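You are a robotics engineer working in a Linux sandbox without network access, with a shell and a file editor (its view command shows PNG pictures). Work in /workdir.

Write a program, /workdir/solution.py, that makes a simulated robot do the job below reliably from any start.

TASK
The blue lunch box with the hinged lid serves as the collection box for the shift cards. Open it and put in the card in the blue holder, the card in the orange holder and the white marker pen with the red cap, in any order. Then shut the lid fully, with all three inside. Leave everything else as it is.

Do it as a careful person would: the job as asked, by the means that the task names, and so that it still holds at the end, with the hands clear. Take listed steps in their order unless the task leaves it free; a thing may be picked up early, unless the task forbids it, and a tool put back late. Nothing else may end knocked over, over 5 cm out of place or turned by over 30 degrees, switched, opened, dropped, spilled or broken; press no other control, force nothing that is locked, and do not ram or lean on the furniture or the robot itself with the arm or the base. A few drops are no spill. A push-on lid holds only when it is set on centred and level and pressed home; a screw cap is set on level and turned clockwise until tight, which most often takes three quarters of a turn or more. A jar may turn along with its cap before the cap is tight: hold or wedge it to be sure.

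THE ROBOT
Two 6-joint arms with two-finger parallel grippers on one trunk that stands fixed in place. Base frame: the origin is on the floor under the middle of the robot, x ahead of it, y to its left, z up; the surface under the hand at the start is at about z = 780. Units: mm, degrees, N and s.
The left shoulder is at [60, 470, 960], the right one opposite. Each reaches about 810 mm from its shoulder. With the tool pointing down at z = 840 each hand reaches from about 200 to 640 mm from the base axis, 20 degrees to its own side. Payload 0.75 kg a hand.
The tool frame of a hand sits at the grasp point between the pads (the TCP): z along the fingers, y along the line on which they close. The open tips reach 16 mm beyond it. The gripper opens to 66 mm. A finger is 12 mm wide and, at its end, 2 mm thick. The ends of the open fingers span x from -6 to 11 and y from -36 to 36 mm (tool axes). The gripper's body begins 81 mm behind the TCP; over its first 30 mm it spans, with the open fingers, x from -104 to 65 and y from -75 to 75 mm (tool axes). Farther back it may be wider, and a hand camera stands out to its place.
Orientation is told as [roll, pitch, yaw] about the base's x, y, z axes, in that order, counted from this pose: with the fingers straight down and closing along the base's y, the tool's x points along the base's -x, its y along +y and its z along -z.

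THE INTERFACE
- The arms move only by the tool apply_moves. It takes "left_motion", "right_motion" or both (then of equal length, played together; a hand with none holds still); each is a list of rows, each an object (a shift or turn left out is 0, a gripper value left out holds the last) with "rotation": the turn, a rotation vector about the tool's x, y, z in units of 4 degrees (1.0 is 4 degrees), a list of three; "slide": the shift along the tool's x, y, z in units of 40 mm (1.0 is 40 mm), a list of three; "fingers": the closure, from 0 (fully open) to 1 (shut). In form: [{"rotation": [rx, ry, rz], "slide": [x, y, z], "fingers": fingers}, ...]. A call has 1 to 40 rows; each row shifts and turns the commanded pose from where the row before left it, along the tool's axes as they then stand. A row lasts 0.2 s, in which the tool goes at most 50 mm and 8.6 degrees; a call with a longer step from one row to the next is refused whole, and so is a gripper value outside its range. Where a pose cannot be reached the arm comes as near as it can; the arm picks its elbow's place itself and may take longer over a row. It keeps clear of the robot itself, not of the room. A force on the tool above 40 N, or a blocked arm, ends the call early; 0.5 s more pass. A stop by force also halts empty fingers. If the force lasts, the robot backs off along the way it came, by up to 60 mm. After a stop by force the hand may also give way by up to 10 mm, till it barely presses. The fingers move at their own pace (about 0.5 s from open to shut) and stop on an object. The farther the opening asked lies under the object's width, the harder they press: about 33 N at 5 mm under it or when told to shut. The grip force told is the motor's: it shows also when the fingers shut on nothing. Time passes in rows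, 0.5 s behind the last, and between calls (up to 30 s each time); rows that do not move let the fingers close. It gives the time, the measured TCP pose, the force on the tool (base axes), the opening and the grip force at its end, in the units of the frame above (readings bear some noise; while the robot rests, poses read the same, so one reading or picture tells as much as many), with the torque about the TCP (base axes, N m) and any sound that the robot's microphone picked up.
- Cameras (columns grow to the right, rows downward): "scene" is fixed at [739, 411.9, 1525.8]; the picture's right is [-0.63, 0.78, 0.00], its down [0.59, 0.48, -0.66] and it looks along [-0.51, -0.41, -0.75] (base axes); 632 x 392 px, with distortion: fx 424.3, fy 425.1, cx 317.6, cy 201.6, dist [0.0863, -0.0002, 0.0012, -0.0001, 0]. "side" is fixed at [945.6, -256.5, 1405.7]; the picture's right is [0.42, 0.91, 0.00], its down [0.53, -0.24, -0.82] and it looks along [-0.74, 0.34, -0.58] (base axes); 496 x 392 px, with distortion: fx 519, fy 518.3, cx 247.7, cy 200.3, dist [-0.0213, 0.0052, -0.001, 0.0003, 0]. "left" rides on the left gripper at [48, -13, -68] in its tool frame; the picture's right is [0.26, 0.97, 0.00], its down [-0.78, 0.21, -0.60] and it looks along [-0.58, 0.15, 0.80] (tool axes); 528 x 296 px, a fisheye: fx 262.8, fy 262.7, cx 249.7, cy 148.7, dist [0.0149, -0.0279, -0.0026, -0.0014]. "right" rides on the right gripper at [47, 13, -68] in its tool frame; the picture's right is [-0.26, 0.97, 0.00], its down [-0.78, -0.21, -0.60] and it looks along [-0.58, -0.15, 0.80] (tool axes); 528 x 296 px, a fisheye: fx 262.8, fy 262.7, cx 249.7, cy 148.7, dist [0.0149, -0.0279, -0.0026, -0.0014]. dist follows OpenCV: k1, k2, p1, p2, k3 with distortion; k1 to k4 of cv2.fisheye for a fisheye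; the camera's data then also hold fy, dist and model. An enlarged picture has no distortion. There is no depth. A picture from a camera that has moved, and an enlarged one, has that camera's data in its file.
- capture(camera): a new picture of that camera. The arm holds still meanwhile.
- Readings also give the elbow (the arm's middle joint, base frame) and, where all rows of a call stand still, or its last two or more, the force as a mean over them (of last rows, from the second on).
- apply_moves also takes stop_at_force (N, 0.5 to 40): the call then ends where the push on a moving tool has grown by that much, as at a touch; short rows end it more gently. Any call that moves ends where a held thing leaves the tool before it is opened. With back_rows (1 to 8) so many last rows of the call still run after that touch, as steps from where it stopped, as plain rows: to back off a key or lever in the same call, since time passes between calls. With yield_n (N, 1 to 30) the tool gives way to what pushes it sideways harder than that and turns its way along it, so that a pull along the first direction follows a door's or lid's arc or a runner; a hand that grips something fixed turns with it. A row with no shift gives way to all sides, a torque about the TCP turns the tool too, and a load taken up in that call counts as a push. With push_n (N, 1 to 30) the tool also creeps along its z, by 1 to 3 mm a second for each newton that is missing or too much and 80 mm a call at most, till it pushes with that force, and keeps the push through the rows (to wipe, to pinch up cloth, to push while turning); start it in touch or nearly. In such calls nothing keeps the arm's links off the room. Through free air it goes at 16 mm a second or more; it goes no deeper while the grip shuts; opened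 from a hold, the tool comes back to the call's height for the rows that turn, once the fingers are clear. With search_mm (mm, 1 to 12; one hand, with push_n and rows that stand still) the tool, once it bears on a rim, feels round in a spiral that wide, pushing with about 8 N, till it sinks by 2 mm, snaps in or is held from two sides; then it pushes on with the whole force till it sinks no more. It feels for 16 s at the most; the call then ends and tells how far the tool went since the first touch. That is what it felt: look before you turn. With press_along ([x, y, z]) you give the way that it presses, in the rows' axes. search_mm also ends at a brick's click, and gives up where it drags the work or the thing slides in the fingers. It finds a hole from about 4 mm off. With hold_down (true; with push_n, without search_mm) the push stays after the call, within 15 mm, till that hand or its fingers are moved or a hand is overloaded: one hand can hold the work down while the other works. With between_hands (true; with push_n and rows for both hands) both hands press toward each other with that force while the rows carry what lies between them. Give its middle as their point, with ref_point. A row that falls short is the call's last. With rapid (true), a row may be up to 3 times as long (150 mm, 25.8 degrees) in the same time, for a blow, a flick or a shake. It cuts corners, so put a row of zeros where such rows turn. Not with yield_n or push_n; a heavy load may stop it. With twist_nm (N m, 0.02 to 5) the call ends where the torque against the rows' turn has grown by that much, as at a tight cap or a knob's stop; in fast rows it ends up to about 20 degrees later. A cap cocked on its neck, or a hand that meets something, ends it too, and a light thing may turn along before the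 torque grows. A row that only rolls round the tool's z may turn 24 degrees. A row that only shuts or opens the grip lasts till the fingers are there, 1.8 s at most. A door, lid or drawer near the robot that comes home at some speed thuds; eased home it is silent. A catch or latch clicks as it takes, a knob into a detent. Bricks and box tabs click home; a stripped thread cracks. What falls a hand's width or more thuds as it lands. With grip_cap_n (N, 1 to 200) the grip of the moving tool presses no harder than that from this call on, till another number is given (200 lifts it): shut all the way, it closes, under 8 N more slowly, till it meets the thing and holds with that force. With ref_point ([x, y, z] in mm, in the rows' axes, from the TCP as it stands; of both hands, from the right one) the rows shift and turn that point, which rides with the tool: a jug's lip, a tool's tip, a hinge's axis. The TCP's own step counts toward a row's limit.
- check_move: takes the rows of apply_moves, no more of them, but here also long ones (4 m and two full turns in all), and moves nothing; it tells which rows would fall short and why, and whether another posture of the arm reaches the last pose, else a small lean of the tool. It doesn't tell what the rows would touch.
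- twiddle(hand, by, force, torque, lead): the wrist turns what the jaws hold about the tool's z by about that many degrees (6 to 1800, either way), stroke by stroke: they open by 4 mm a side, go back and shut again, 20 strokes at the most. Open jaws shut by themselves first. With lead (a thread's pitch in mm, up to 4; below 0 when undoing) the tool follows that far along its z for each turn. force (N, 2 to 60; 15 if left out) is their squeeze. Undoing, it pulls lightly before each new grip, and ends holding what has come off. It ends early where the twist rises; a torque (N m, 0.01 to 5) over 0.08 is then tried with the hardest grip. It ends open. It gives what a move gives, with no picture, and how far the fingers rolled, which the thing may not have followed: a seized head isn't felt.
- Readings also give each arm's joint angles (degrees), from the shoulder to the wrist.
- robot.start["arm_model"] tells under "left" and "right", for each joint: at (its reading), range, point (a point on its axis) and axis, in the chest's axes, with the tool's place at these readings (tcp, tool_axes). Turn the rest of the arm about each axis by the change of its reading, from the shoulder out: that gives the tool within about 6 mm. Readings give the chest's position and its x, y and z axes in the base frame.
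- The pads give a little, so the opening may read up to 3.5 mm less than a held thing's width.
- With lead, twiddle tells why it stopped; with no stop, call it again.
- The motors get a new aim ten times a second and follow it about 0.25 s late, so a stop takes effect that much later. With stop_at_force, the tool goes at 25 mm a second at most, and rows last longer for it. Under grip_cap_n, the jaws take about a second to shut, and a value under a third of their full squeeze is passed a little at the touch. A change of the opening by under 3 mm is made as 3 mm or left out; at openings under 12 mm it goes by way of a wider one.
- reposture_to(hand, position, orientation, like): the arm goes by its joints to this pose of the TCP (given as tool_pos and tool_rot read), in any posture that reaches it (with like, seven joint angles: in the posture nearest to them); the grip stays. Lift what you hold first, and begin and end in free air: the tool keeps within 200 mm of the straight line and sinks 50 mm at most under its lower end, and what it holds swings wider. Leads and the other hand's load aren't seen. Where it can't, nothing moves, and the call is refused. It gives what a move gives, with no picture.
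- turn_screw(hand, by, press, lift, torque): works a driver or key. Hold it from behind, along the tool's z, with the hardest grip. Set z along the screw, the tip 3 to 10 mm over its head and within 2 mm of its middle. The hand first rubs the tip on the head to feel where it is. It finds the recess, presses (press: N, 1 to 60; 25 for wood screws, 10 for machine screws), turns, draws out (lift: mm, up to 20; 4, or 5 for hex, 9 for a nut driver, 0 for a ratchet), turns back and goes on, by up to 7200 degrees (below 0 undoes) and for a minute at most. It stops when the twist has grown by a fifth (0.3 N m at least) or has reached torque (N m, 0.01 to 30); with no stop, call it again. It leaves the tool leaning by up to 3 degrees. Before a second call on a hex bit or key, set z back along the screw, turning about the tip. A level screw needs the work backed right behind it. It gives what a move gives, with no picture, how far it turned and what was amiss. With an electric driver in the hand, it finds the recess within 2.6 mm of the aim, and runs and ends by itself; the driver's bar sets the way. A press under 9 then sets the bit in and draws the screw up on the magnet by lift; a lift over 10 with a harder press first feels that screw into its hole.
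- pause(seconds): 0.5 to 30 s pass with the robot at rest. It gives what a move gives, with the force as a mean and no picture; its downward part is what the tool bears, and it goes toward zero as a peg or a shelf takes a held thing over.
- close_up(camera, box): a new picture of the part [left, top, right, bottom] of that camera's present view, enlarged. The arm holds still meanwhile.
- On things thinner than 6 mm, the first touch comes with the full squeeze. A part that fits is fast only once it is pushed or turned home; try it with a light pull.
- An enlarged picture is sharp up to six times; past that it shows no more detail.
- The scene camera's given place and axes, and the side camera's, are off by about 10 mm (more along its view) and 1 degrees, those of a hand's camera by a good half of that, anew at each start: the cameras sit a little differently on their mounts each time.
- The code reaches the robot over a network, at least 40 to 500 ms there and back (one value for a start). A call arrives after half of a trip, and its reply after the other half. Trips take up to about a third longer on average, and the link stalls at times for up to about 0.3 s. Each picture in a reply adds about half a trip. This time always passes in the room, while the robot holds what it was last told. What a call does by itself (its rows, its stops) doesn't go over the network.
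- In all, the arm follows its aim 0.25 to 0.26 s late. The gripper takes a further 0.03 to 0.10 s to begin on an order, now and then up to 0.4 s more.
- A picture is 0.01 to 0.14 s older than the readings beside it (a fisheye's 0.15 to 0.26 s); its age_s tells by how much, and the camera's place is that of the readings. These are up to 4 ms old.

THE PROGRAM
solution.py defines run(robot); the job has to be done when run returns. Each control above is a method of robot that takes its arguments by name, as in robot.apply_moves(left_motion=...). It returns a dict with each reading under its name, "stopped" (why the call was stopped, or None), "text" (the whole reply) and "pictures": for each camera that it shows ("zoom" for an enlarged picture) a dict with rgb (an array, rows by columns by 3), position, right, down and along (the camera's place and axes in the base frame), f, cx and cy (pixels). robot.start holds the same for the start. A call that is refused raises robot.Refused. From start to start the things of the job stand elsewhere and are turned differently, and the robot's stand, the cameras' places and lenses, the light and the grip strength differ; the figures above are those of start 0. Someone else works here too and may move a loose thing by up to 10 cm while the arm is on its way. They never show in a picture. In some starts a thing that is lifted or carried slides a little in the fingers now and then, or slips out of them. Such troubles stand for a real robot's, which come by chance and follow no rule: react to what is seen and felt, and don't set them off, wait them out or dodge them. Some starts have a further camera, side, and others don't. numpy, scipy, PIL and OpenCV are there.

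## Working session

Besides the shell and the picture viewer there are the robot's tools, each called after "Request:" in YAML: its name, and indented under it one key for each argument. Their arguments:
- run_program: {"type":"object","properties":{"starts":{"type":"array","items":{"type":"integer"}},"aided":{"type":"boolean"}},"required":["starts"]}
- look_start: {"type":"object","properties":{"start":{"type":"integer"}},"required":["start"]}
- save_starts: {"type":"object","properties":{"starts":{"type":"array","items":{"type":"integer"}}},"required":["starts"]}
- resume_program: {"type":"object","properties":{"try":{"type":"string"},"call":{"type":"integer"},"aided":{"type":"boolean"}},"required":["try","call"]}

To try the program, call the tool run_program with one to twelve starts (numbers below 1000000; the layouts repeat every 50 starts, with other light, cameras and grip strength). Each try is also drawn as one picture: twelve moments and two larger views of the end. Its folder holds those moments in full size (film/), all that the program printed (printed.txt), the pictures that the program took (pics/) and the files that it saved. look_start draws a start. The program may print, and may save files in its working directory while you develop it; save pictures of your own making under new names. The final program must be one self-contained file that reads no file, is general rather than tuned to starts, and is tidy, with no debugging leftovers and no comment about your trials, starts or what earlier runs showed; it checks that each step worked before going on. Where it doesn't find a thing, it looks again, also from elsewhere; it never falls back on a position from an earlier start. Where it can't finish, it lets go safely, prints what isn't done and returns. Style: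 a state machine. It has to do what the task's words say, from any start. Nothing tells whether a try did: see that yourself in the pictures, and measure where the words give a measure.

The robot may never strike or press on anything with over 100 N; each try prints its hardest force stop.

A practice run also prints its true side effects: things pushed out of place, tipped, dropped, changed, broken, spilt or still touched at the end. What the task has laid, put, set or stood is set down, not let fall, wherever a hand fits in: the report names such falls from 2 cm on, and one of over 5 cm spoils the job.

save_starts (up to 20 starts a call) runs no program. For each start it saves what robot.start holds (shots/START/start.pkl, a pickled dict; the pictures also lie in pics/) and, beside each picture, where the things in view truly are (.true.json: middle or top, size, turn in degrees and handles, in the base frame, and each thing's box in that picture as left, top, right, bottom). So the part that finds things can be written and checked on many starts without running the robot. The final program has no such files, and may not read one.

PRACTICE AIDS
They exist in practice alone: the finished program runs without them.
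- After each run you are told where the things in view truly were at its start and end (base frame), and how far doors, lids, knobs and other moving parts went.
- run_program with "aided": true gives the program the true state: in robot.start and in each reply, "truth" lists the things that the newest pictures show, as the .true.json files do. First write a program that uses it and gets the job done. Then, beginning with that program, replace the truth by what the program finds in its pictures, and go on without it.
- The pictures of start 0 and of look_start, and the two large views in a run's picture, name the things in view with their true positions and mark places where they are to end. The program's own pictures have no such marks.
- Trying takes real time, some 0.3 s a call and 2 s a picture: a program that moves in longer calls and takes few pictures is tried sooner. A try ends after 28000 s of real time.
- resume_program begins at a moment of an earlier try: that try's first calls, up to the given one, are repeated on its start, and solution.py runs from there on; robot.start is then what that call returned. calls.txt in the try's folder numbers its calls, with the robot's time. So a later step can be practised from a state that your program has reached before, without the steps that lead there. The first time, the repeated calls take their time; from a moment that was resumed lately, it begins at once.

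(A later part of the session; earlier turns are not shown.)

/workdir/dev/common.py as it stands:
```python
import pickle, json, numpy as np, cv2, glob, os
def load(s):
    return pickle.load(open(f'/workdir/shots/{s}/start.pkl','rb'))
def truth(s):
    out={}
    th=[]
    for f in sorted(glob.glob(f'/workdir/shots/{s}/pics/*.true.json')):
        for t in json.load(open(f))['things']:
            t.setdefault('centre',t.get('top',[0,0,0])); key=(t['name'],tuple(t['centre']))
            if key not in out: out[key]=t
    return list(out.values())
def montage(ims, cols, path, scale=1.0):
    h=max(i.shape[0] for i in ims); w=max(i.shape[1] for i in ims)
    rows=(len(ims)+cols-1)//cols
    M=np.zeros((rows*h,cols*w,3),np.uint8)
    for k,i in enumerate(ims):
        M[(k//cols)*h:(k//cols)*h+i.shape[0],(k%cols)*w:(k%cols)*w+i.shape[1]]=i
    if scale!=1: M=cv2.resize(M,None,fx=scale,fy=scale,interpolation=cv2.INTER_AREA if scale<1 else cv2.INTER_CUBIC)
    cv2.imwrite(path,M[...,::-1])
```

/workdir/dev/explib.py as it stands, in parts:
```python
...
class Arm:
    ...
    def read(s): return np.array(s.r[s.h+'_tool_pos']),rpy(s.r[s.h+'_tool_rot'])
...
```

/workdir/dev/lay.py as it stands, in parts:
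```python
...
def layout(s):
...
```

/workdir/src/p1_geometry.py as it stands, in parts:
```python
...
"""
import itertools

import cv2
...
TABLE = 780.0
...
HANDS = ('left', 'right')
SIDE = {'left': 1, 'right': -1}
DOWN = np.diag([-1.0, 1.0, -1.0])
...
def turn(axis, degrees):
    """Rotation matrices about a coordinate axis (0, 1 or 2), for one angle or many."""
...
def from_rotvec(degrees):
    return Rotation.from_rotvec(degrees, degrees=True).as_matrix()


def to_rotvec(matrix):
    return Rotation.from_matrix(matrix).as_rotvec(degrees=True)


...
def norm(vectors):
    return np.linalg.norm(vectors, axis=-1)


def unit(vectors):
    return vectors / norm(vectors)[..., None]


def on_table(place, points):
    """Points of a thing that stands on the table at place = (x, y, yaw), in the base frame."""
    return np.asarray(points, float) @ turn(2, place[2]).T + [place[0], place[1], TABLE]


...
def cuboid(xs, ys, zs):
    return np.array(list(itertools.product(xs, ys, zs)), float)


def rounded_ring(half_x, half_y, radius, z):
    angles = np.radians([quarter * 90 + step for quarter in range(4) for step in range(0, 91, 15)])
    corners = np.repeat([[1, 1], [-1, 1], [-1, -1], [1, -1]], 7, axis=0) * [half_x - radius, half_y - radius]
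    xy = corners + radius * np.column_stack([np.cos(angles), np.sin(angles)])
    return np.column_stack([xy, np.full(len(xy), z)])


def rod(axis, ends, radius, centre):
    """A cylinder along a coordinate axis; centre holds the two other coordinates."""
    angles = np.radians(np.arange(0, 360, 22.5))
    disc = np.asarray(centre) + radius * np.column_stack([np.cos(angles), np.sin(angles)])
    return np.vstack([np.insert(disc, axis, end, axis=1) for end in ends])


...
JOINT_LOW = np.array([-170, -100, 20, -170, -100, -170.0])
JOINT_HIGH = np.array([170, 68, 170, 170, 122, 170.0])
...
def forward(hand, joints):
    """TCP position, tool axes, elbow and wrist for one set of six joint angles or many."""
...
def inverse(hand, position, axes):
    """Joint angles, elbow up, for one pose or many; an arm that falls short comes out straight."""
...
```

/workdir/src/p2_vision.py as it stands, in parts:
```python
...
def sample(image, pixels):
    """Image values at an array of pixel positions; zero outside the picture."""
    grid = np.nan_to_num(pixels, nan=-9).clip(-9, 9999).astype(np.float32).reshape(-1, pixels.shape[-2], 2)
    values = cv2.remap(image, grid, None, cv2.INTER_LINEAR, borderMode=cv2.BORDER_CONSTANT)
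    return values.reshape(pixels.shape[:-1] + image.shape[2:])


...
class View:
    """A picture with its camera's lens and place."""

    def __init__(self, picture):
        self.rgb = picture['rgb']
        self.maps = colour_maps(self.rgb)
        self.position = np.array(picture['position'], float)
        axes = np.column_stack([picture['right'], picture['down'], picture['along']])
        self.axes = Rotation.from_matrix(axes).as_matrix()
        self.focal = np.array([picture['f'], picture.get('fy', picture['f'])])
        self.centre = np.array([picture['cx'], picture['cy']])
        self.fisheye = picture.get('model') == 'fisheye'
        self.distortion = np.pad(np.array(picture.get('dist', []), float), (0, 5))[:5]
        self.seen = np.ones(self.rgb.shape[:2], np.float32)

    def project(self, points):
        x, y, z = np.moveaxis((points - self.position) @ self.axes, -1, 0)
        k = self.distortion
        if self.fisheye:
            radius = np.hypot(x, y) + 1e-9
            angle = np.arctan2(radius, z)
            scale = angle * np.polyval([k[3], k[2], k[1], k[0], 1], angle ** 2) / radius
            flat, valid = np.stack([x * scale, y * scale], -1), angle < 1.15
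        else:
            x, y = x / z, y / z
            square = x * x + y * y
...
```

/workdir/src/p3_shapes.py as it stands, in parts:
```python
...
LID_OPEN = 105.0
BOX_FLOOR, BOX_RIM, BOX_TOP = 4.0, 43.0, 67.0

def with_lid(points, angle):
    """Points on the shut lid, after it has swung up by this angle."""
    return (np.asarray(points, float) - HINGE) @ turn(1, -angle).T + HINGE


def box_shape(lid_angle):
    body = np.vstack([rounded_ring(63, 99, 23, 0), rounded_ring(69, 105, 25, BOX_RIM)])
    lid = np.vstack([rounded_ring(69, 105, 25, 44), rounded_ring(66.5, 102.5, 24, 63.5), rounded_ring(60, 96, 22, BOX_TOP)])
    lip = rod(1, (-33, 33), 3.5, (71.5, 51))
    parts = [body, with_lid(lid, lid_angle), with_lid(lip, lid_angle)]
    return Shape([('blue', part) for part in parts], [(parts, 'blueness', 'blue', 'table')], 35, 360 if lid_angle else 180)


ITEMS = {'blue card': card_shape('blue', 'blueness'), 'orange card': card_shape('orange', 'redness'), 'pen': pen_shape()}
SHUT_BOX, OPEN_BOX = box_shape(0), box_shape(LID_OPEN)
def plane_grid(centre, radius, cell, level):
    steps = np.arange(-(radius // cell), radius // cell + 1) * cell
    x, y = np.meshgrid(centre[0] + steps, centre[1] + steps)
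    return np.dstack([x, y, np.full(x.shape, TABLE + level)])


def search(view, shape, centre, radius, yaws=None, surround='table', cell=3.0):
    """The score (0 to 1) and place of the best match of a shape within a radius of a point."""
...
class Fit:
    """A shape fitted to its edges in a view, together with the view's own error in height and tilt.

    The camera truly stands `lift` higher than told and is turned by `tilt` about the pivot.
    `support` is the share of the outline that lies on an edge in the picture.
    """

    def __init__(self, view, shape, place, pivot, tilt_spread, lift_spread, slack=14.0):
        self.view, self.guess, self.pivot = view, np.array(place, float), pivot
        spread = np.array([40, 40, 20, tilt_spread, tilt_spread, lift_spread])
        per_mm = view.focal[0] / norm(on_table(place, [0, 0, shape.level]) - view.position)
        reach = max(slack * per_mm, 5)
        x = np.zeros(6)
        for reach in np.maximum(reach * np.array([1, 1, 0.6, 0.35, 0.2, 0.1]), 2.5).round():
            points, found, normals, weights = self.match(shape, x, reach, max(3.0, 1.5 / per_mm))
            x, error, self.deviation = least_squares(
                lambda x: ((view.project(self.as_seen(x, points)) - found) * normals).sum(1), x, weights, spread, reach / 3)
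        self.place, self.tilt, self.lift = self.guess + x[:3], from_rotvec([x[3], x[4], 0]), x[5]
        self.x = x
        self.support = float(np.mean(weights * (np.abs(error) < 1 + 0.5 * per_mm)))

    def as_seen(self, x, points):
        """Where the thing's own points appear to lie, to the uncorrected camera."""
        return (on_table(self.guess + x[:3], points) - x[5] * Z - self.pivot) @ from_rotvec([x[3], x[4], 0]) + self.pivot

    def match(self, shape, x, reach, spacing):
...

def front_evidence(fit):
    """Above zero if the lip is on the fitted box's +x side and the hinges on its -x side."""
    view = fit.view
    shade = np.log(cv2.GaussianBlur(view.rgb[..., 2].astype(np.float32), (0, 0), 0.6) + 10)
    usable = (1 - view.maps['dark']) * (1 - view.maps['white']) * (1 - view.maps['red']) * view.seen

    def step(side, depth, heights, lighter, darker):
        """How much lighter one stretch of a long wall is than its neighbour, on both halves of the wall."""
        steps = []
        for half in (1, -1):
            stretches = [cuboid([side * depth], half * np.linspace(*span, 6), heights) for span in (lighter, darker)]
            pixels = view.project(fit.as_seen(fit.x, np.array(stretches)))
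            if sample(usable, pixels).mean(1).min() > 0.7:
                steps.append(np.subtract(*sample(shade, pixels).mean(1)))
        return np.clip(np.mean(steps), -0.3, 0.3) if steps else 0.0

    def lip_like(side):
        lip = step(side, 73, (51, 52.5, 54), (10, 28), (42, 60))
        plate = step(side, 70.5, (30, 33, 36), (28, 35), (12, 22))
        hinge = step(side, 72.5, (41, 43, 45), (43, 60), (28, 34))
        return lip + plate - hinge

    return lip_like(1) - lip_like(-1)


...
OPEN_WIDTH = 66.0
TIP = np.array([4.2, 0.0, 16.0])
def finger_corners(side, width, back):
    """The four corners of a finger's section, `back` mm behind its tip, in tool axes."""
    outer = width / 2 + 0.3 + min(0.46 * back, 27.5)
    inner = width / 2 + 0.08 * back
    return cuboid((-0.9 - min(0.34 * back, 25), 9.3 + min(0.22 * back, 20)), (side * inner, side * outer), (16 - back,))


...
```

```bash
cd /workdir; python - <<'E'
import re
p='src/p1_geometry.py'; s=open(p).read()
s=s.replace("import itertools\n","import copy\nimport itertools\nfrom collections import Counter, namedtuple\n")
s=s.replace('''def on_table(place''','''def ease(start, end, count):
    """count evenly spaced values after start, the last of them being end."""
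    return np.linspace(start, end, max(int(np.ceil(count)), 1) + 1)[1:]


def on_table(place''').replace("def ease(","def steps_to(")
open(p,'w').write(s)

p='src/p2_vision.py'; s=open(p).read()
s=s.replace('''    """A picture with its camera's lens and place."""

    def __init__(self, picture):''','''    """A picture with its camera's lens and place.

    `doubt` is how far that place may be off: in tilt about `pivot`, and in height.
    """

    def __init__(self, picture):''')
s=s.replace('''        self.seen = np.ones(self.rgb.shape[:2], np.float32)

''','''        self.seen = np.ones(self.rgb.shape[:2], np.float32)
        self.pivot, self.doubt = self.position, (0.7, 12.0)

    def move(self, rotation, pivot, shift):
        self.position = pivot + rotation @ (self.position - pivot) + shift
        self.pivot = pivot + rotation @ (self.pivot - pivot) + shift
        self.axes = rotation @ self.axes

    def shows(self, colour, points):
        return sample(self.maps[colour] * self.seen, self.project(points))

''')
open(p,'w').write(s)

p='src/p3_shapes.py'; s=open(p).read()
s=s.replace('''    def __init__(self, view, shape, place, pivot, tilt_spread, lift_spread, slack=14.0):
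        self.view, self.guess, self.pivot = view, np.array(place, float), pivot
        spread = np.array([40, 40, 20, tilt_spread, tilt_spread, lift_spread])
''','''    def __init__(self, view, shape, place, slack=14.0):
        self.view, self.guess = copy.copy(view), np.array(place, float)
        spread = np.array([40, 40, 20, view.doubt[0], view.doubt[0], view.doubt[1]])
''')
s=s.replace('''        return (on_table(self.guess + x[:3], points) - x[5] * Z - self.pivot) @ from_rotvec([x[3], x[4], 0]) + self.pivot
''','''        offsets = on_table(self.guess + x[:3], points) - x[5] * Z - self.view.pivot
        return self.view.pivot + offsets @ from_rotvec([x[3], x[4], 0])
''')
s=s.replace("is turned by `tilt` about the pivot","is turned by `tilt` about its pivot")
s=s.replace('''def front_evidence(fit):''','''def find(view, shape, centre, radius, yaws=None):
    """The shape's Fit within a radius of a point, or None if the view doesn't show it there."""
    is_box = shape in (SHUT_BOX, OPEN_BOX)
    if is_box and radius > 70:
        _, centre = search(view, shape, centre, radius, np.arange(0, shape.period, 15), cell=6)
        radius, yaws = 40, centre[2] + np.arange(-15, 16, 5)
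    score, place = search(view, shape, centre, radius, yaws, cell=4 if is_box else 3)
    if score < 0.22:
        return None
    fit = Fit(view, shape, place)
    fit.score = score
    return fit


def find_gauge(views):
    """The score and the place of the height gauge: a dark base with a white anvil, and a head over it."""
    marks = [('dark', rounded_ring(70, 80, 20, 30)[::2] - 20 * Y), ('dark', rounded_ring(48, 48, 48, 30)[::3]),
             ('white', rounded_ring(22, 22, 22, 31)[::3]), ('dark', cuboid((-32, 0, 32), (-5, 15), (180, 250)))]
    grid = plane_grid((680, -100), 320, 8, 0).reshape(-1, 1, 3)
    score = sum(sample((view.maps[colour] - 0.5) * view.seen, view.project(grid + points)).mean(1)
                for view in views for colour, points in marks)
    return score.max(), grid[score.argmax(), 0] * [1, 1, 0]


def front_evidence(fit):''')
s=s.replace("BOX_FLOOR, BOX_RIM, BOX_TOP = 4.0, 43.0, 67.0","LIP, LIP_RADIUS = np.array([71.5, 0.0, 51.0]), 3.5\nBOX_FLOOR, BOX_RIM, BOX_TOP = 4.0, 43.0, 67.0")
s=s.replace("lip = rod(1, (-33, 33), 3.5, (71.5, 51))","lip = rod(1, (-33, 33), LIP_RADIUS, LIP[::2])")
open(p,'w').write(s)
E
cat > src/p4_room.py <<'E'


# ---------------------------------------------------------------- the room, and what a pose costs in it

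HOPELESS = 50.0
CLUTTER = 25.0
PARK = {hand: np.array([170.0, 260.0 * SIDE[hand], 1060.0]) for hand in HANDS}
PALM = np.vstack([cuboid((-30, 36), np.linspace(-75, 75, 7), (-68, -96)),
                  cuboid((-104, -67), (-25, 25), (-85, -130)),
                  cuboid((65,), (-35, 0, 35), (-68, -92))])
NO_POINTS = np.zeros((0, 3))


def finger_points(width):
    return np.vstack([finger_corners(side, width, back) for side in (1, -1) for back in (0, 14, 28, 42, 58)])


def penalty(value, good, bad):
    """0 where a value is good, 1 where it is bad, and rising steeply beyond."""
    return np.maximum((value - good) / (bad - good), 0) ** 3


class Block:
    """An obstacle: a cuboid with rounded upright edges or, if hollow, the wall around such a cuboid.

    `gaps` holds a good and a bad distance from it.
    """

    def __init__(self, place, xs, ys, zs, gaps, corner=0.0, lid_angle=0.0, hollow=False):
        self.centre = on_table(place, with_lid(np.mean([xs, ys, zs], axis=1), lid_angle)).astype(np.float32)
        self.axes = (turn(2, place[2]) @ turn(1, -lid_angle)).astype(np.float32)
        self.half = np.ptp([xs, ys, zs], axis=1) / 2
        self.gaps, self.corner, self.hollow = gaps, corner, hollow

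    def cost(self, points, radii=0.0):
        x, y, z = (np.abs((points - self.centre) @ axis) - float(half) for axis, half in zip(self.axes.T, self.half))
        side = self.outside(x + self.corner, y + self.corner) - self.corner
        gap = self.outside(-side if self.hollow else side, z)
        return penalty((gap - radii).min(-1), *self.gaps)

    @staticmethod
    def outside(a, b):
        """The signed distance from the quadrant a <= 0, b <= 0."""
        return np.sqrt(np.maximum(a, 0) ** 2 + np.maximum(b, 0) ** 2) + np.minimum(np.maximum(a, b), 0)


def body_block(box, gaps=(14, 2)):
    return Block(box, (-70, 70), (-105, 105), (-50, BOX_RIM), gaps, corner=25)


def wall_block(box):
    return Block(box, (-62, 62), (-98, 98), (-50, BOX_RIM), (16, 1), corner=24, hollow=True)


def lid_block(box, angle, gaps=(20, 4)):
    return Block(box, (-70, 73), (-105, 105), (44, BOX_TOP), gaps, corner=25, lid_angle=angle)


def posture_cost(joints):
    slack = np.minimum(joints - JOINT_LOW, JOINT_HIGH - joints)
    limits = penalty(slack, np.array([10, 5, 42, 12, 12, 12]), np.array([2, 0.5, 16, 3, 3, 3])).sum(-1)
    return np.where(slack.min(-1) < 0, HOPELESS, limits + penalty(joints[..., 4], 30, 12))


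def pose_cost(hand, position, axes, blocks, points, margin=0.0):
    """How awkward or tight each of many poses is: 0 is easy, 1 is barely possible.

    `points` are those of the fingers and of what they hold, in tool axes.
    """
    size = np.broadcast_shapes(position.shape[:-1], axes.shape[:-2])
    position, axes = np.broadcast_to(position, size + (3,)).reshape(-1, 3), np.broadcast_to(axes, size + (3, 3)).reshape(-1, 3, 3)
    joints = inverse(hand, position, axes)
    cost = posture_cost(joints)
    local = np.vstack([PALM, points])
    radii = np.concatenate([np.zeros(len(local)), np.full(9, 36)]).astype(np.float32) + np.float32(margin)
    reachable = np.flatnonzero(cost < 8)
    for rows in np.array_split(reachable, len(reachable) // 2000 + 1):
        _, _, elbow, wrist = forward(hand, joints[rows])
        links = [np.linspace(position[rows] - 125 * axes[rows, :, 2], wrist, 3, axis=1), np.linspace(wrist, elbow, 7, axis=1)[:, 1:]]
        body = np.concatenate([position[rows, None] + local @ np.swapaxes(axes[rows], 1, 2), *links], 1).astype(np.float32)
        cost[rows] += penalty(body[:, :len(PALM), 2].min(1) - TABLE, CLUTTER + 12, CLUTTER - 4)
        cost[rows] += sum(block.cost(body, radii) for block in blocks)
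    cost[cost >= 8] = HOPELESS
    return cost.reshape(size)


class Scene:
    """What is known of the bench. Places are (x, y, yaw)."""

    def __init__(self):
        self.box = None
        self.lid_open = False
        self.gauge = None
        self.loose = {}
        self.stowed = {}
        self.ground = []

    def fixtures(self, hand):
        """The robot's own plate, the parked other hand and the height gauge."""
        blocks = [Block((0, 0, 0), (-300, 188), (-620, 620), (-100, 55), (22, 4)),
                  Block(PARK[hand] * [1, -1, 0], (-90, 110), (-200, 200) + SIDE[hand] * np.array([-115, -115]), (255, 620), (40, 5))]
        if self.gauge is not None:
            blocks += [Block(self.gauge, (-90, 90), (-135, 75), (-50, 31), (18, 0)),
                       Block(self.gauge, (-42, 42), (-110, 36), (150, 315), (50, 15)),
                       Block(self.gauge, (-15, 15), (-110, 10), (0, 150), (45, 12))]
        return blocks

    def blocks(self, hand, lid_open=None):
        lid_open = self.lid_open if lid_open is None else lid_open
        return self.fixtures(hand) + [body_block(self.box), lid_block(self.box, LID_OPEN * lid_open)]

    def bare(self, points):
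        """How surely the bench is bare at each point."""
        return np.max([view.shows('table', points) for view in self.ground], axis=0)
E
cat > src/p5_plans.py <<'E'


# ---------------------------------------------------------------- planning

EASY, FEASIBLE = 0.8, 3.0

# A grip is (tilt about the closing axis, shift along the thing, roll about its length).
Handling = namedtuple('Handling', 'size opening press grips')
CARD = Handling((86, 54, 6), OPEN_WIDTH, 5.0, cuboid(np.arange(-30, 31, 10), (-22, 0, 22), (0,)))
PEN = Handling((135, 18, 18), 42.0, 2.0, cuboid(np.arange(-30, 31, 15), (-15, 0, 15), (-20, 0, 20)))
HANDLING = {'blue card': CARD, 'orange card': CARD, 'pen': PEN}

# `spot` is a place on the bench, or None for the box.
Fetch = namedtuple('Fetch', 'cost name hand place grip spot')
Stroke = namedtuple('Stroke', 'cost hand positions axes')


def cheapest(plans):
    return min(plans, key=lambda plan: plan.cost)


def argmin(costs):
    return np.unravel_index(costs.argmin(), costs.shape)


def flips(place):
    return place + np.array([[0, 0, 0], [0, 0, 180]])


def grip_poses(name, places, grips, level=0.0):
    """Tool poses, by place and grip, with the lowest fingertip corner at a level over the bench."""
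    places, grips = np.reshape(places, (-1, 1, 3)), np.reshape(grips, (-1, 3))
    heading = turn(2, places[..., 2])
    axes = heading @ (turn(0, grips[:, 2]) @ turn(1, grips[:, 0]) @ DOWN)
    tips = cuboid((-5.1, 5.1), np.array([-0.5, 0.5]) * HANDLING[name].size[1], (0,))
    rise = -(tips @ axes[..., 2, :, None]).min((-1, -2)) + np.reshape(level, (-1, 1))
    middle = places * [1, 1, 0] + TABLE * Z + heading[..., 0] * grips[:, 1:2]
    return middle + rise[..., None] * Z - axes @ TIP, axes


def item_points(name, places, level=0.0):
    length, width, height = HANDLING[name].size
    corners = cuboid(np.linspace(-length / 2, length / 2, 5), (-width / 2, width / 2), (0, height))
    places = np.reshape(places, (-1, 1, 3))
    return corners @ turn(2, -places[:, 0, 2]) + places * [1, 1, 0] + (TABLE + np.reshape(level, (-1, 1, 1))) * Z


def bench_costs(hand, name, places, grips, blocks):
    """The cost, by place and grip, of taking a thing from the bench or of setting it down there."""
    position, axes = grip_poses(name, places, grips)
    fingers = finger_points(HANDLING[name].opening)
    costs = np.max([pose_cost(hand, position + height * Z, axes, blocks, fingers) for height in (0, 40, 85)], axis=0)
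    return costs + np.abs(grips) @ [0.003, 0.004, 0.005]


def landing_costs(name, places, grips, view):
    """The cost, by place and grip, of what lies where the open fingers come down."""
    position, axes = grip_poses(name, places, grips)
    spots = cuboid((-5, 4, 13), np.outer((1, -1), HANDLING[name].opening / 2 + np.array([1, 6, 11])).ravel(), (16,))
    points = (position[..., None, :] + spots @ np.swapaxes(axes, -1, -2)) * [1, 1, 0] + (TABLE + 4) * Z
    return 1.5 * (view.shows('white', points) + view.shows('red', points)).mean(-1)


def box_costs(scene, hand, name, grips):
    """Places in the open box, the level of what lies there, and the cost by place and grip."""
    inner = cuboid((-10, 0, 8, 16, 24), (-45, -22, 0, 22, 45), np.arange(0, 360, 15))
    places = np.column_stack([on_table(scene.box, inner * [1, 1, 0])[:, :2], inner[:, 2] + scene.box[2]])
    walls = wall_block(scene.box)
    fit = walls.cost(item_points(name, places, BOX_FLOOR))
    inner, places, fit = inner[fit < 1], places[fit < 1], fit[fit < 1]
    levels = np.full(len(places), BOX_FLOOR)
    for other, place in scene.stowed.items():
        levels += HANDLING[other].size[2] * (norm(inner[:, :2] - place[:2]) < 78)
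    position, axes = grip_poses(name, places, grips, levels)
    blocks = scene.fixtures(hand) + [walls, lid_block(scene.box, LID_OPEN)]
    fingers = finger_points(min(HANDLING[name].opening, HANDLING[name].size[1] + 14))
    costs = np.max([pose_cost(hand, position + height * Z, axes, blocks, fingers) for height in (0, 75)], axis=0)
    return places, levels, costs + (fit + 0.01 * (levels - BOX_FLOOR))[:, None]


def free_spots(scene, name):
    """Bare places on the bench for a thing, clear of the box and of the other things."""
    centres = plane_grid((420, 40), 280, 40, 0).reshape(-1, 3)
    radius = HANDLING[name].size[0] / 2 + 22
    disc = np.vstack([rounded_ring(r, r, r, 0) for r in np.linspace(10, radius, 4)])
    free = scene.bare(centres[:, None] + disc).mean(1) > 0.95
    free &= body_block(scene.box, (25, 0)).cost(centres[:, None] + disc) < 0.1
    for other, place in scene.loose.items():
        free &= (norm(centres[:, :2] - place[:2]) > radius + HANDLING[other].size[0] / 2 + 10) | (other == name)
    return np.array([[x, y, yaw] for x, y, _ in centres[free] for yaw in range(0, 360, 30)]).reshape(-1, 3)


def pick_costs(scene, hand, name, lid_open, arms, view):
    """The cost of taking a loose thing, by flip and grip; a close view also favours the hand's present turn."""
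    places, grips = flips(scene.loose[name]), HANDLING[name].grips
    costs = bench_costs(hand, name, places, grips, scene.blocks(hand, lid_open))
    if view is not None:
        _, axes = grip_poses(name, places, grips)
        change = norm(to_rotvec((axes @ arms[hand].axes.T).reshape(-1, 3, 3))).reshape(costs.shape)
        costs += landing_costs(name, places, grips, view) + np.minimum(change / 50, 0.5)
    return costs


def plan_fetch(scene, name, arms, view=None):
    """The best way to take a loose thing straight into the open box."""
    plans, grips = [], HANDLING[name].grips
    for hand in arms:
        costs = pick_costs(scene, hand, name, True, arms, view)
        if costs.min() < HOPELESS:
            costs += box_costs(scene, hand, name, grips)[2].min(0)
        flip, grip = argmin(costs)
        plans.append(Fetch(costs[flip, grip], name, hand, flips(scene.loose[name])[flip], grips[grip], None))
    return cheapest(plans)


def onward_costs(scene, name, places):
    """The cost of taking a thing from each of these places into the open box."""
    grips = HANDLING[name].grips
    grips = grips[~grips[:, 1:].any(1)]
    both = np.vstack([places, places + [0, 0, 180]])
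    costs = [bench_costs(hand, name, both, grips, scene.blocks(hand, True)) + box_costs(scene, hand, name, grips)[2].min(0)
             for hand in HANDS]
    return np.min(costs, axis=(0, 2)).reshape(2, -1).min(0)


def plan_relay(scene, name, arms, view=None):
    """The best way to move a loose thing to a spot from which it can go into the box."""
    spots, grips = free_spots(scene, name), HANDLING[name].grips
    plans = [Fetch(HOPELESS, name, None, None, None, None)]
    if len(spots):
        onward = onward_costs(scene, name, spots) + norm(spots[:, :2] - scene.loose[name][:2]) / 2000
        best = np.argsort(onward)[:250]
        spots, onward = spots[best], onward[best]
        for hand in arms:
            picks = pick_costs(scene, hand, name, scene.lid_open, arms, view)
            usable = np.argsort(picks.min(0))[:12]
            costs = bench_costs(hand, name, spots, grips[usable], scene.blocks(hand)) + picks.min(0)[usable] + onward[:, None]
            spot, grip = argmin(costs)
            place = flips(scene.loose[name])[picks[:, usable[grip]].argmin()]
            plans.append(Fetch(costs[spot, grip], name, hand, place, grips[usable[grip]], spots[spot]))
    return cheapest(plans)


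# Flat faces of the fingers, in tool axes: a point at the tip, the way back along the face, and its normal.
FLANKS = [((9.3, 0, 16), (0.198, 0, -1), (1, 0, 0.198)), ((-0.9, 0, 16), (-0.331, 0, -1), (-1, 0, 0.331))]
PADS = [((4.2, 33 * side, 16), (0, 0.083 * side, -1), (0, -side, -0.083)) for side in (1, -1)]


def lip_poses(box, face, slope, skews, alongs, angles, overlaps, presses):
    """Tool poses, by skew, place along the lip and lid angle, that lay a finger's face under the lip.

    The face rises by `slope` away from the hinge and keeps that slope while the lid turns. The tip
    lies `overlaps` below the lip, the face `presses` into it, and the finger leans along it by the skew.
    """
    def frame(normal, back):
        normal = np.broadcast_to(normal, back.shape)
        return np.stack([normal, back, np.cross(normal, back)], -1)

    tip, back, normal = np.array(face, float)
    up, inward = turn(1, -slope) @ X, turn(1, -slope) @ Z
    skews = np.radians(skews)[:, None, None, None]
    rise = np.cos(skews) * up + np.sin(skews) * Y
    axes = frame(inward, rise) @ frame(unit(normal), unit(back)).T
    lip = with_lid(LIP, angles[:, None, None]) if False else np.array([with_lid(LIP, angle) for angle in angles])
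    contact = lip + np.multiply.outer(presses - LIP_RADIUS, inward) + np.multiply.outer(alongs, Y)[:, None]
    position = contact - rise * overlaps[:, None] / np.cos(skews) - axes @ tip
    return on_table(box, position), turn(2, box[2]) @ axes


HOOK_SLOPE = 70.0
HOOK_STEPS = np.array([[0, 12, -24], [0, 20, -8], [0, 20, 6], [5, 20, 6], [10, 20, 6], [15, 20, 6], [22, 20, 6], [30, 20, 6],
                       [40, 20, 6], [50, 20, 6], [60, 20, 6], [70, 20, 6], [80, 20, 6], [92, 20, 6]], float)


def lid_strokes(scene, box, face, slope, steps, width, hands):
    """The best stroke of each hand for one face and slope; steps are rows of lid angle, overlap and press."""
    skews, alongs = np.arange(-60, 61, 10), np.array([-18, 0, 18])
    positions, axes = lip_poses(box, face, slope, skews, alongs, *steps.T)
    for hand in hands:
        blocks = scene.fixtures(hand)
        costs = pose_cost(hand, positions, axes, blocks, finger_points(width))
        palm = positions[..., None, :] + PALM @ np.swapaxes(axes, -1, -2)
        costs += body_block(box).cost(palm)
        for step, angle in enumerate(steps[:, 0]):
            costs[..., step] += lid_block(box, angle, (16, 3)).cost(palm[:, :, step])
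        costs = costs.max(-1) + (np.abs(skews)[:, None] / 90) ** 2 + np.abs(alongs) / 200
        skew, along = argmin(costs)
        yield Stroke(costs[skew, along], hand, positions[skew, along], axes[skew, 0, 0])


def plan_opening(scene, box, hands=HANDS):
    """The best stroke that lifts the lid by its lip with a flank of the shut fingers."""
    return cheapest(stroke for face in FLANKS for stroke in lid_strokes(scene, box, face, HOOK_SLOPE, HOOK_STEPS, 0, hands))


def plan_shutting(scene, hands=HANDS):
    """The best stroke of the open fingers astride the lid: one tips it over, the other lets it down."""
    plans = []
    for slope, last in ((70, 15), (85, 28), (100, 42), (115, 55)):
        angles = np.concatenate([[LID_OPEN], np.linspace(LID_OPEN, last, 10)])
        depth = max(28 + OPEN_WIDTH * np.sin(np.radians(85 - slope)), 15)
        steps = np.column_stack([angles, np.interp(angles, (45, 70), (15, depth)), np.interp(angles, (80, LID_OPEN), (0, -16))])
        steps[0, 1] = -25
        for face in PADS:
            plans += [stroke._replace(cost=stroke.cost + last / 40)
                      for stroke in lid_strokes(scene, scene.box, face, slope, steps, OPEN_WIDTH, hands)]
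    return cheapest(plans)


def leaning_axes():
    """Tool axes that point down or lean to any side, and how far they lean."""
    leans = [(0, 0)] + [(lean, way) for lean in (20, 35, 50) for way in range(0, 360, 30)]
    rows = np.array([(lean, way, spin) for lean, way in leans for spin in range(0, 360, 45)])
    return turn(2, rows[:, 1]) @ turn(1, rows[:, 0]) @ turn(2, rows[:, 2]) @ DOWN, rows[:, 0]


def plan_fingertip(scene, tracks, blocks, hands=HANDS):
    """The best of some tracks for the shut fingertips, as (index, Stroke); blocks(hand) are the obstacles."""
    axes, leans = leaning_axes()
    positions = tracks[:, None] - (axes @ TIP)[:, None]
    plans = []
    for hand in hands:
        costs = pose_cost(hand, positions, axes[:, None], blocks(hand), NO_POINTS).max(-1) + (leans / 70) ** 2
        track, lean = argmin(costs)
        plans.append((track, Stroke(costs[track, lean], hand, positions[track, lean], axes[lean])))
    return min(plans, key=lambda plan: plan[1].cost)


def plan_look(scene, arm, points, position, turns, heights, share):
    """A pose over a work position from which the hand camera shows a share of these points.

    `turns` are the tool axes to choose from, the first of them being preferred.
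    """
    offsets = cuboid(np.arange(-120, 121, 20), np.arange(-120, 121, 20), heights)
    positions, turns = (position + offsets)[:, None], np.reshape(turns, (-1, 3, 3))
    camera = arm.unobstructed()
    seen = sample(camera.seen, camera.project((points - positions[..., None, :]) @ turns)).mean(-1)
    costs = 8 * np.maximum(share - seen, 0) ** 2 + norm(offsets)[:, None] / 300 + norm(to_rotvec(turns @ turns[0].T)) / 80
    rows, columns = np.unravel_index(np.argsort(costs, axis=None)[:1500], costs.shape)
    costs = costs[rows, columns] + pose_cost(arm.hand, positions[rows, 0], turns[columns], scene.blocks(arm.hand), arm.points(), margin=6)
    best = costs.argmin()
    return Stroke(costs[best], arm.hand, positions[rows[best], 0], turns[columns[best]])


def plan_route(scene, arm, position, axes):
    """Joint angles at the corners of a clear and low route from the arm's present pose to another."""
    hand = arm.hand
    ends, turns = np.array([arm.position, position]), np.array([arm.axes, axes])
    asides = np.vstack([np.zeros(3)] + [turn(2, np.arange(0, 360, 45)) @ X * length for length in (70, 150)])
    vias = np.repeat(ends[None, None] + asides[:, None, None], 8, axis=1)
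    levels = np.concatenate([[0], ends[:, 2].max() + np.array([0, 25, 55, 90, 130, 175, 225])])
    vias[..., 2] = np.maximum(vias[..., 2], levels[:, None])
    vias = vias.reshape(-1, 2, 3)
    first, last = inverse(hand, ends, turns)
    corners = np.stack(np.broadcast_arrays(first, *np.swapaxes(inverse(hand, vias, turns), 0, 1), last), 1)
    joints = np.concatenate([np.linspace(corners[:, leg], corners[:, leg + 1], count, axis=1)
                             for leg, count in enumerate((6, 20, 6))], 1)
    positions, turns = forward(hand, joints)[:2]
    blocks = (scene.blocks(hand) if scene.box is not None else scene.fixtures(hand))
    blocks.append(Block((0, 0, 0), (0, 1500), (-900, 900), (-50, CLUTTER - 12), (12, 0)))
    costs = pose_cost(hand, positions, turns, blocks, arm.points(), margin=12)
    lengths = norm(np.diff(positions, axis=1))
    height = positions[..., 2].max(1) / (250 if arm.load is not None else 1000)
    return corners[np.argmin(costs.max(1) + 3 * costs.mean(1) + lengths.sum(1) / 2000 + height)]
E
sed -i 's/    lip = with_lid(LIP, angles\[:, None, None\]) if False else /    lip = /' src/p5_plans.py
cat > dev/t_plan.py <<'E'
from lib import *
import time
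np.set_printoptions(precision=0,suppress=True)
def scene_of(s):
    L=layout(s); S=load(s); sc=Scene(); sc.box=L['box']; sc.gauge=np.array([*(L['gauge'] if L['gauge'] is not None else (600,-10)),0])
    sc.loose={n:L[k] for n,k in zip(ITEMS,('blue','orange','pen'))}
    for c in('scene','side'):
        v=View(S['pictures'][c]); F=find(v,SHUT_BOX,L['box'],60,[L['box'][2]]); v.move(F.tilt,v.pivot,F.lift*Z)
        v.move(turn(2,L['box'][2]-F.place[2]),F.place*[1,1,0],(L['box']-F.place)*[1,1,0]); sc.ground.append(v)
    return sc
if __name__=='__main__':
  arms={h:None for h in HANDS}
  for s in (map(int,sys.argv[1:]) if sys.argv[1:] else range(40)):
    sc=scene_of(s); t=time.time(); o=plan_opening(sc,sc.box); c=plan_shutting(sc)
    line=f'{s:2d} open {o.cost:.1f}{o.hand[0]} shut {c.cost:.1f}{c.hand[0]}'
    for n in ITEMS:
        f=plan_fetch(sc,n,arms); line+=f' | {n[0]} {f.cost:.1f}{f.hand[0]} {f.grip}'
        if f.cost>EASY: r=plan_relay(sc,n,arms); line+=f' R {r.cost:.1f}{str(r.hand)[0]} {r.spot}'
    print(line,f'{time.time()-t:.1f}s',flush=True)
E
python dev/t_plan.py
```

```text
 0 open 0.2l shut 50.4l | b 0.1l [20.  0.  0.] | o 2.0r [-30.   0.   0.] R 0.2r [340.  40. 270.] | p 0.3l [-15. -15.   0.] 0.9s
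 1 open 0.6l shut 0.7l | b 0.0l [10.  0.  0.] | o 0.1r [10.  0.  0.] | p 0.3l [ 0.  0. 20.] 1.7s
 2 open 50.0l shut 1.3l | b 2.4l [30. 22.  0.] R 0.8l [340. 120. 240.] | o 0.7r [-30.   0.   0.] | p 0.6r [-30. -15.   0.] 0.7s
 3 open 0.1r shut 50.4l | b 0.5l [-30.   0.   0.] | o 0.1r [20.  0.  0.] | p 0.1r [15.  0.  0.] 0.7s
 4 open 50.0l shut 0.8l | b 0.6l [-10.  22.   0.] | o 4.0r [20.  0.  0.] R 1.3l [340. 200.  60.] | p 0.4l [-15.  15. -20.] 1.4s
 5 open 3.6r shut 0.4r | b 0.0l [0. 0. 0.] | o 0.0r [0. 0. 0.] | p 50.0l [0. 0. 0.] R 5.7l [580.  80. 300.] 1.6s
 6 open 1.6l shut 0.4l | b 0.0l [0. 0. 0.] | o 0.1r [20.  0.  0.] | p 0.8l [ 0. 15. 20.] 2.0s
 7 open 0.3l shut 1.5l | b 0.0l [0. 0. 0.] | o 0.0r [10.  0.  0.] | p 0.1r [15.  0.  0.] 1.9s
 8 open 0.8r shut 1.0l | b 7.4l [-20. -22.   0.] R 4.0l [620. 160. 120.] | o 0.1r [20.  0.  0.] | p 0.2r [15. 15.  0.] 1.3s
 9 open 0.2r shut 1.6l | b 9.4l [-30.   0.   0.] R 0.3l [300. -80.  90.] | o 0.0r [10.  0.  0.] | p 0.1r [  0.   0. -20.] 1.7s
10 open 0.0l shut 7.5l | b 0.0l [10.  0.  0.] | o 0.5r [20.  0.  0.] | p 0.1l [-15.   0.   0.] 1.1s
11 open 0.3r shut 0.8l | b 3.4l [-20.  22.   0.] R 0.6l [260. 160. 330.] | o 0.1r [20.  0.  0.] | p 0.1r [15.  0.  0.] 1.7s
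12 open 2.6l shut 0.4l | b 1.2l [-30. -22.   0.] R 0.7l [460.   0. 150.] | o 2.7l [-30. -22.   0.] R 0.1r [340.   0. 270.] | p 0.1l [-15.   0.   0.] 2.4s
13 open 0.0r shut 12.4r | b 0.1l [20.  0.  0.] | o 0.0r [10.  0.  0.] | p 0.1r [-15.   0.   0.] 1.3s
14 open 0.1l shut 50.4l | b 0.8l [-30. -22.   0.] R 0.7l [340. 160.  60.] | o 0.4r [-20.   0.   0.] | p 0.2r [-15. -15.   0.] 1.7s
15 open 0.0l shut 0.7l | b 2.9l [-10.  22.   0.] R 0.2l [260.  40. 330.] | o 0.1l [-20.   0.   0.] | p 0.0l [0. 0. 0.] 2.4s
16 open 50.0l shut 1.2r | b 1.1l [-30. -22.   0.] R 1.3l [580. 160. 120.] | o 2.0r [-20.  22.   0.] R 1.0r [300. -80.  90.] | p 1.4r [-30.  15.   0.] R 1.4l [300.   0.  90.] 2.8s
17 open 50.0l shut 0.4l | b 7.8l [-30.  22.   0.] R 0.1l [300. 240.   0.] | o 1.5l [-30. -22.   0.] R 0.2r [300. -80. 300.] | p 0.0l [0. 0. 0.] 3.2s
18 open 50.0l shut 0.5l | b 0.1l [0. 0. 0.] | o 0.9r [-30.   0.   0.] R 0.9r [ 460. -160.  120.] | p 6.4l [ 0.  0. 20.] R 0.9l [620. 200. 300.] 1.8s
19 open 0.2r shut 50.4l | b 0.1l [-20.   0.   0.] | o 0.1r [-20.   0.   0.] | p 0.1r [15.  0.  0.] 0.7s
20 open 0.0l shut 1.2l | b 50.0l [0. 0. 0.] R 50.0N None | o 50.0l [0. 0. 0.] R 50.0N None | p 4.6l [-30.   0.  20.] R 50.0N None 1.1s
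21 open 0.0l shut 7.5l | b 7.2l [-30. -22.   0.] R 1.1l [260.   0. 240.] | o 1.7r [-30.   0.   0.] R 0.1r [260. -40.  30.] | p 0.1l [-15.   0.   0.] 1.3s
22 open 0.1l shut 50.4l | b 0.1l [-20.   0.   0.] | o 1.2r [20. 22.  0.] R 0.6r [ 420. -160.  330.] | p 0.1l [-15.   0.   0.] 1.0s
23 open 0.3l shut 50.4l | b 0.1l [-20.   0.   0.] | o 1.0l [-30. -22.   0.] R 0.1r [300. -80. 120.] | p 0.1l [15.  0.  0.] 1.1s
24 open 1.6r shut 0.5r | b 0.1l [10.  0.  0.] | o 0.0r [0. 0. 0.] | p 1.6r [  0.   0. -20.] R 2.0l [500. 160. 300.] 2.9s
25 open 0.1l shut 50.4l | b 0.1l [10.  0.  0.] | o 0.1r [-20.   0.   0.] | p 0.1r [15.  0.  0.] 1.4s
26 open 50.0l shut 1.1l | b 0.9l [-20. -22.   0.] R 0.9l [380. 200. 210.] | o 0.9r [-30.   0.   0.] R 0.9r [ 340. -200.   90.] | p 1.2l [-30.   0.   0.] R 0.6l [340. 160.   0.] 1.2s
27 open 5.2l shut 2.4r | b 3.2l [-20. -22.   0.] R 1.6l [340.  80.  60.] | o 50.0l [0. 0. 0.] R 1.7r [420. -80. 300.] | p 1.5l [-30. -15.   0.] R 1.2r [340. -80.  90.] 1.7s
28 open 0.0r shut 2.7r | b 0.1l [20.  0.  0.] | o 0.0r [10.  0.  0.] | p 0.1r [-15.   0.   0.] 1.3s
29 open 50.0l shut 0.8l | b 0.9l [-10. -22.   0.] R 0.2l [300. 200. 240.] | o 2.0r [-30.   0.   0.] R 0.4r [300.  80.  60.] | p 0.2l [15. 15.  0.] 1.8s
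30 open 2.3r shut 50.4l | b 2.6l [-30. -22.   0.] R 0.7l [380. -80. 300.] | o 0.4r [-30.   0.   0.] | p 0.9r [-30.   0.  20.] R 0.5l [340. 120. 240.] 2.3s
31 open 50.0l shut 0.4l | b 2.5l [10.  0.  0.] R 0.5l [380. -40. 150.] | o 0.7l [20. 22.  0.] | p 1.1l [ 15.  15. -20.] R 0.3l [380. -40. 300.] 3.3s
32 open 0.1l shut 1.9l | b 1.3l [-20. -22.   0.] R 0.1l [420. 240.   0.] | o 3.7r [30.  0.  0.] R 0.1r [340. -80. 120.] | p 0.1l [15.  0.  0.] 1.6s
33 open 50.0l shut 0.4l | b 0.0l [0. 0. 0.] | o 0.2r [-10.   0.   0.] | p 50.0l [0. 0. 0.] R 3.7l [620. 200. 180.] 1.5s
34 open 50.0l shut 0.8l | b 1.0l [-30. -22.   0.] R 0.8l [300. 240.  30.] | o 50.0l [0. 0. 0.] R 0.6r [380. -40. 150.] | p 0.1l [15.  0.  0.] 2.4s
35 open 0.1r shut 2.4r | b 0.0l [10.  0.  0.] | o 0.1r [-10. -22.   0.] | p 0.1r [15.  0.  0.] 1.8s
36 open 50.0l shut 0.6l | b 0.2l [-10.   0.   0.] | o 0.8l [ 0. 22.  0.] R 0.1l [300.   0.   0.] | p 0.0l [0. 0. 0.] 2.5s
37 open 0.1l shut 50.4l | b 0.1l [20.  0.  0.] | o 0.1r [-20.   0.   0.] | p 0.1l [15.  0.  0.] 1.3s
38 open 0.0l shut 3.0l | b 0.1l [-20.   0.   0.] | o 0.1r [20.  0.  0.] | p 0.1l [-15.   0.   0.] 2.0s
39 open 50.0l shut 0.9l | b 3.0l [30. 22.  0.] R 0.9l [340. 240. 210.] | o 4.4r [-30. -22.   0.] R 0.9r [ 340. -120.  120.] | p 0.3l [15. 15.  0.] 2.0s
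```

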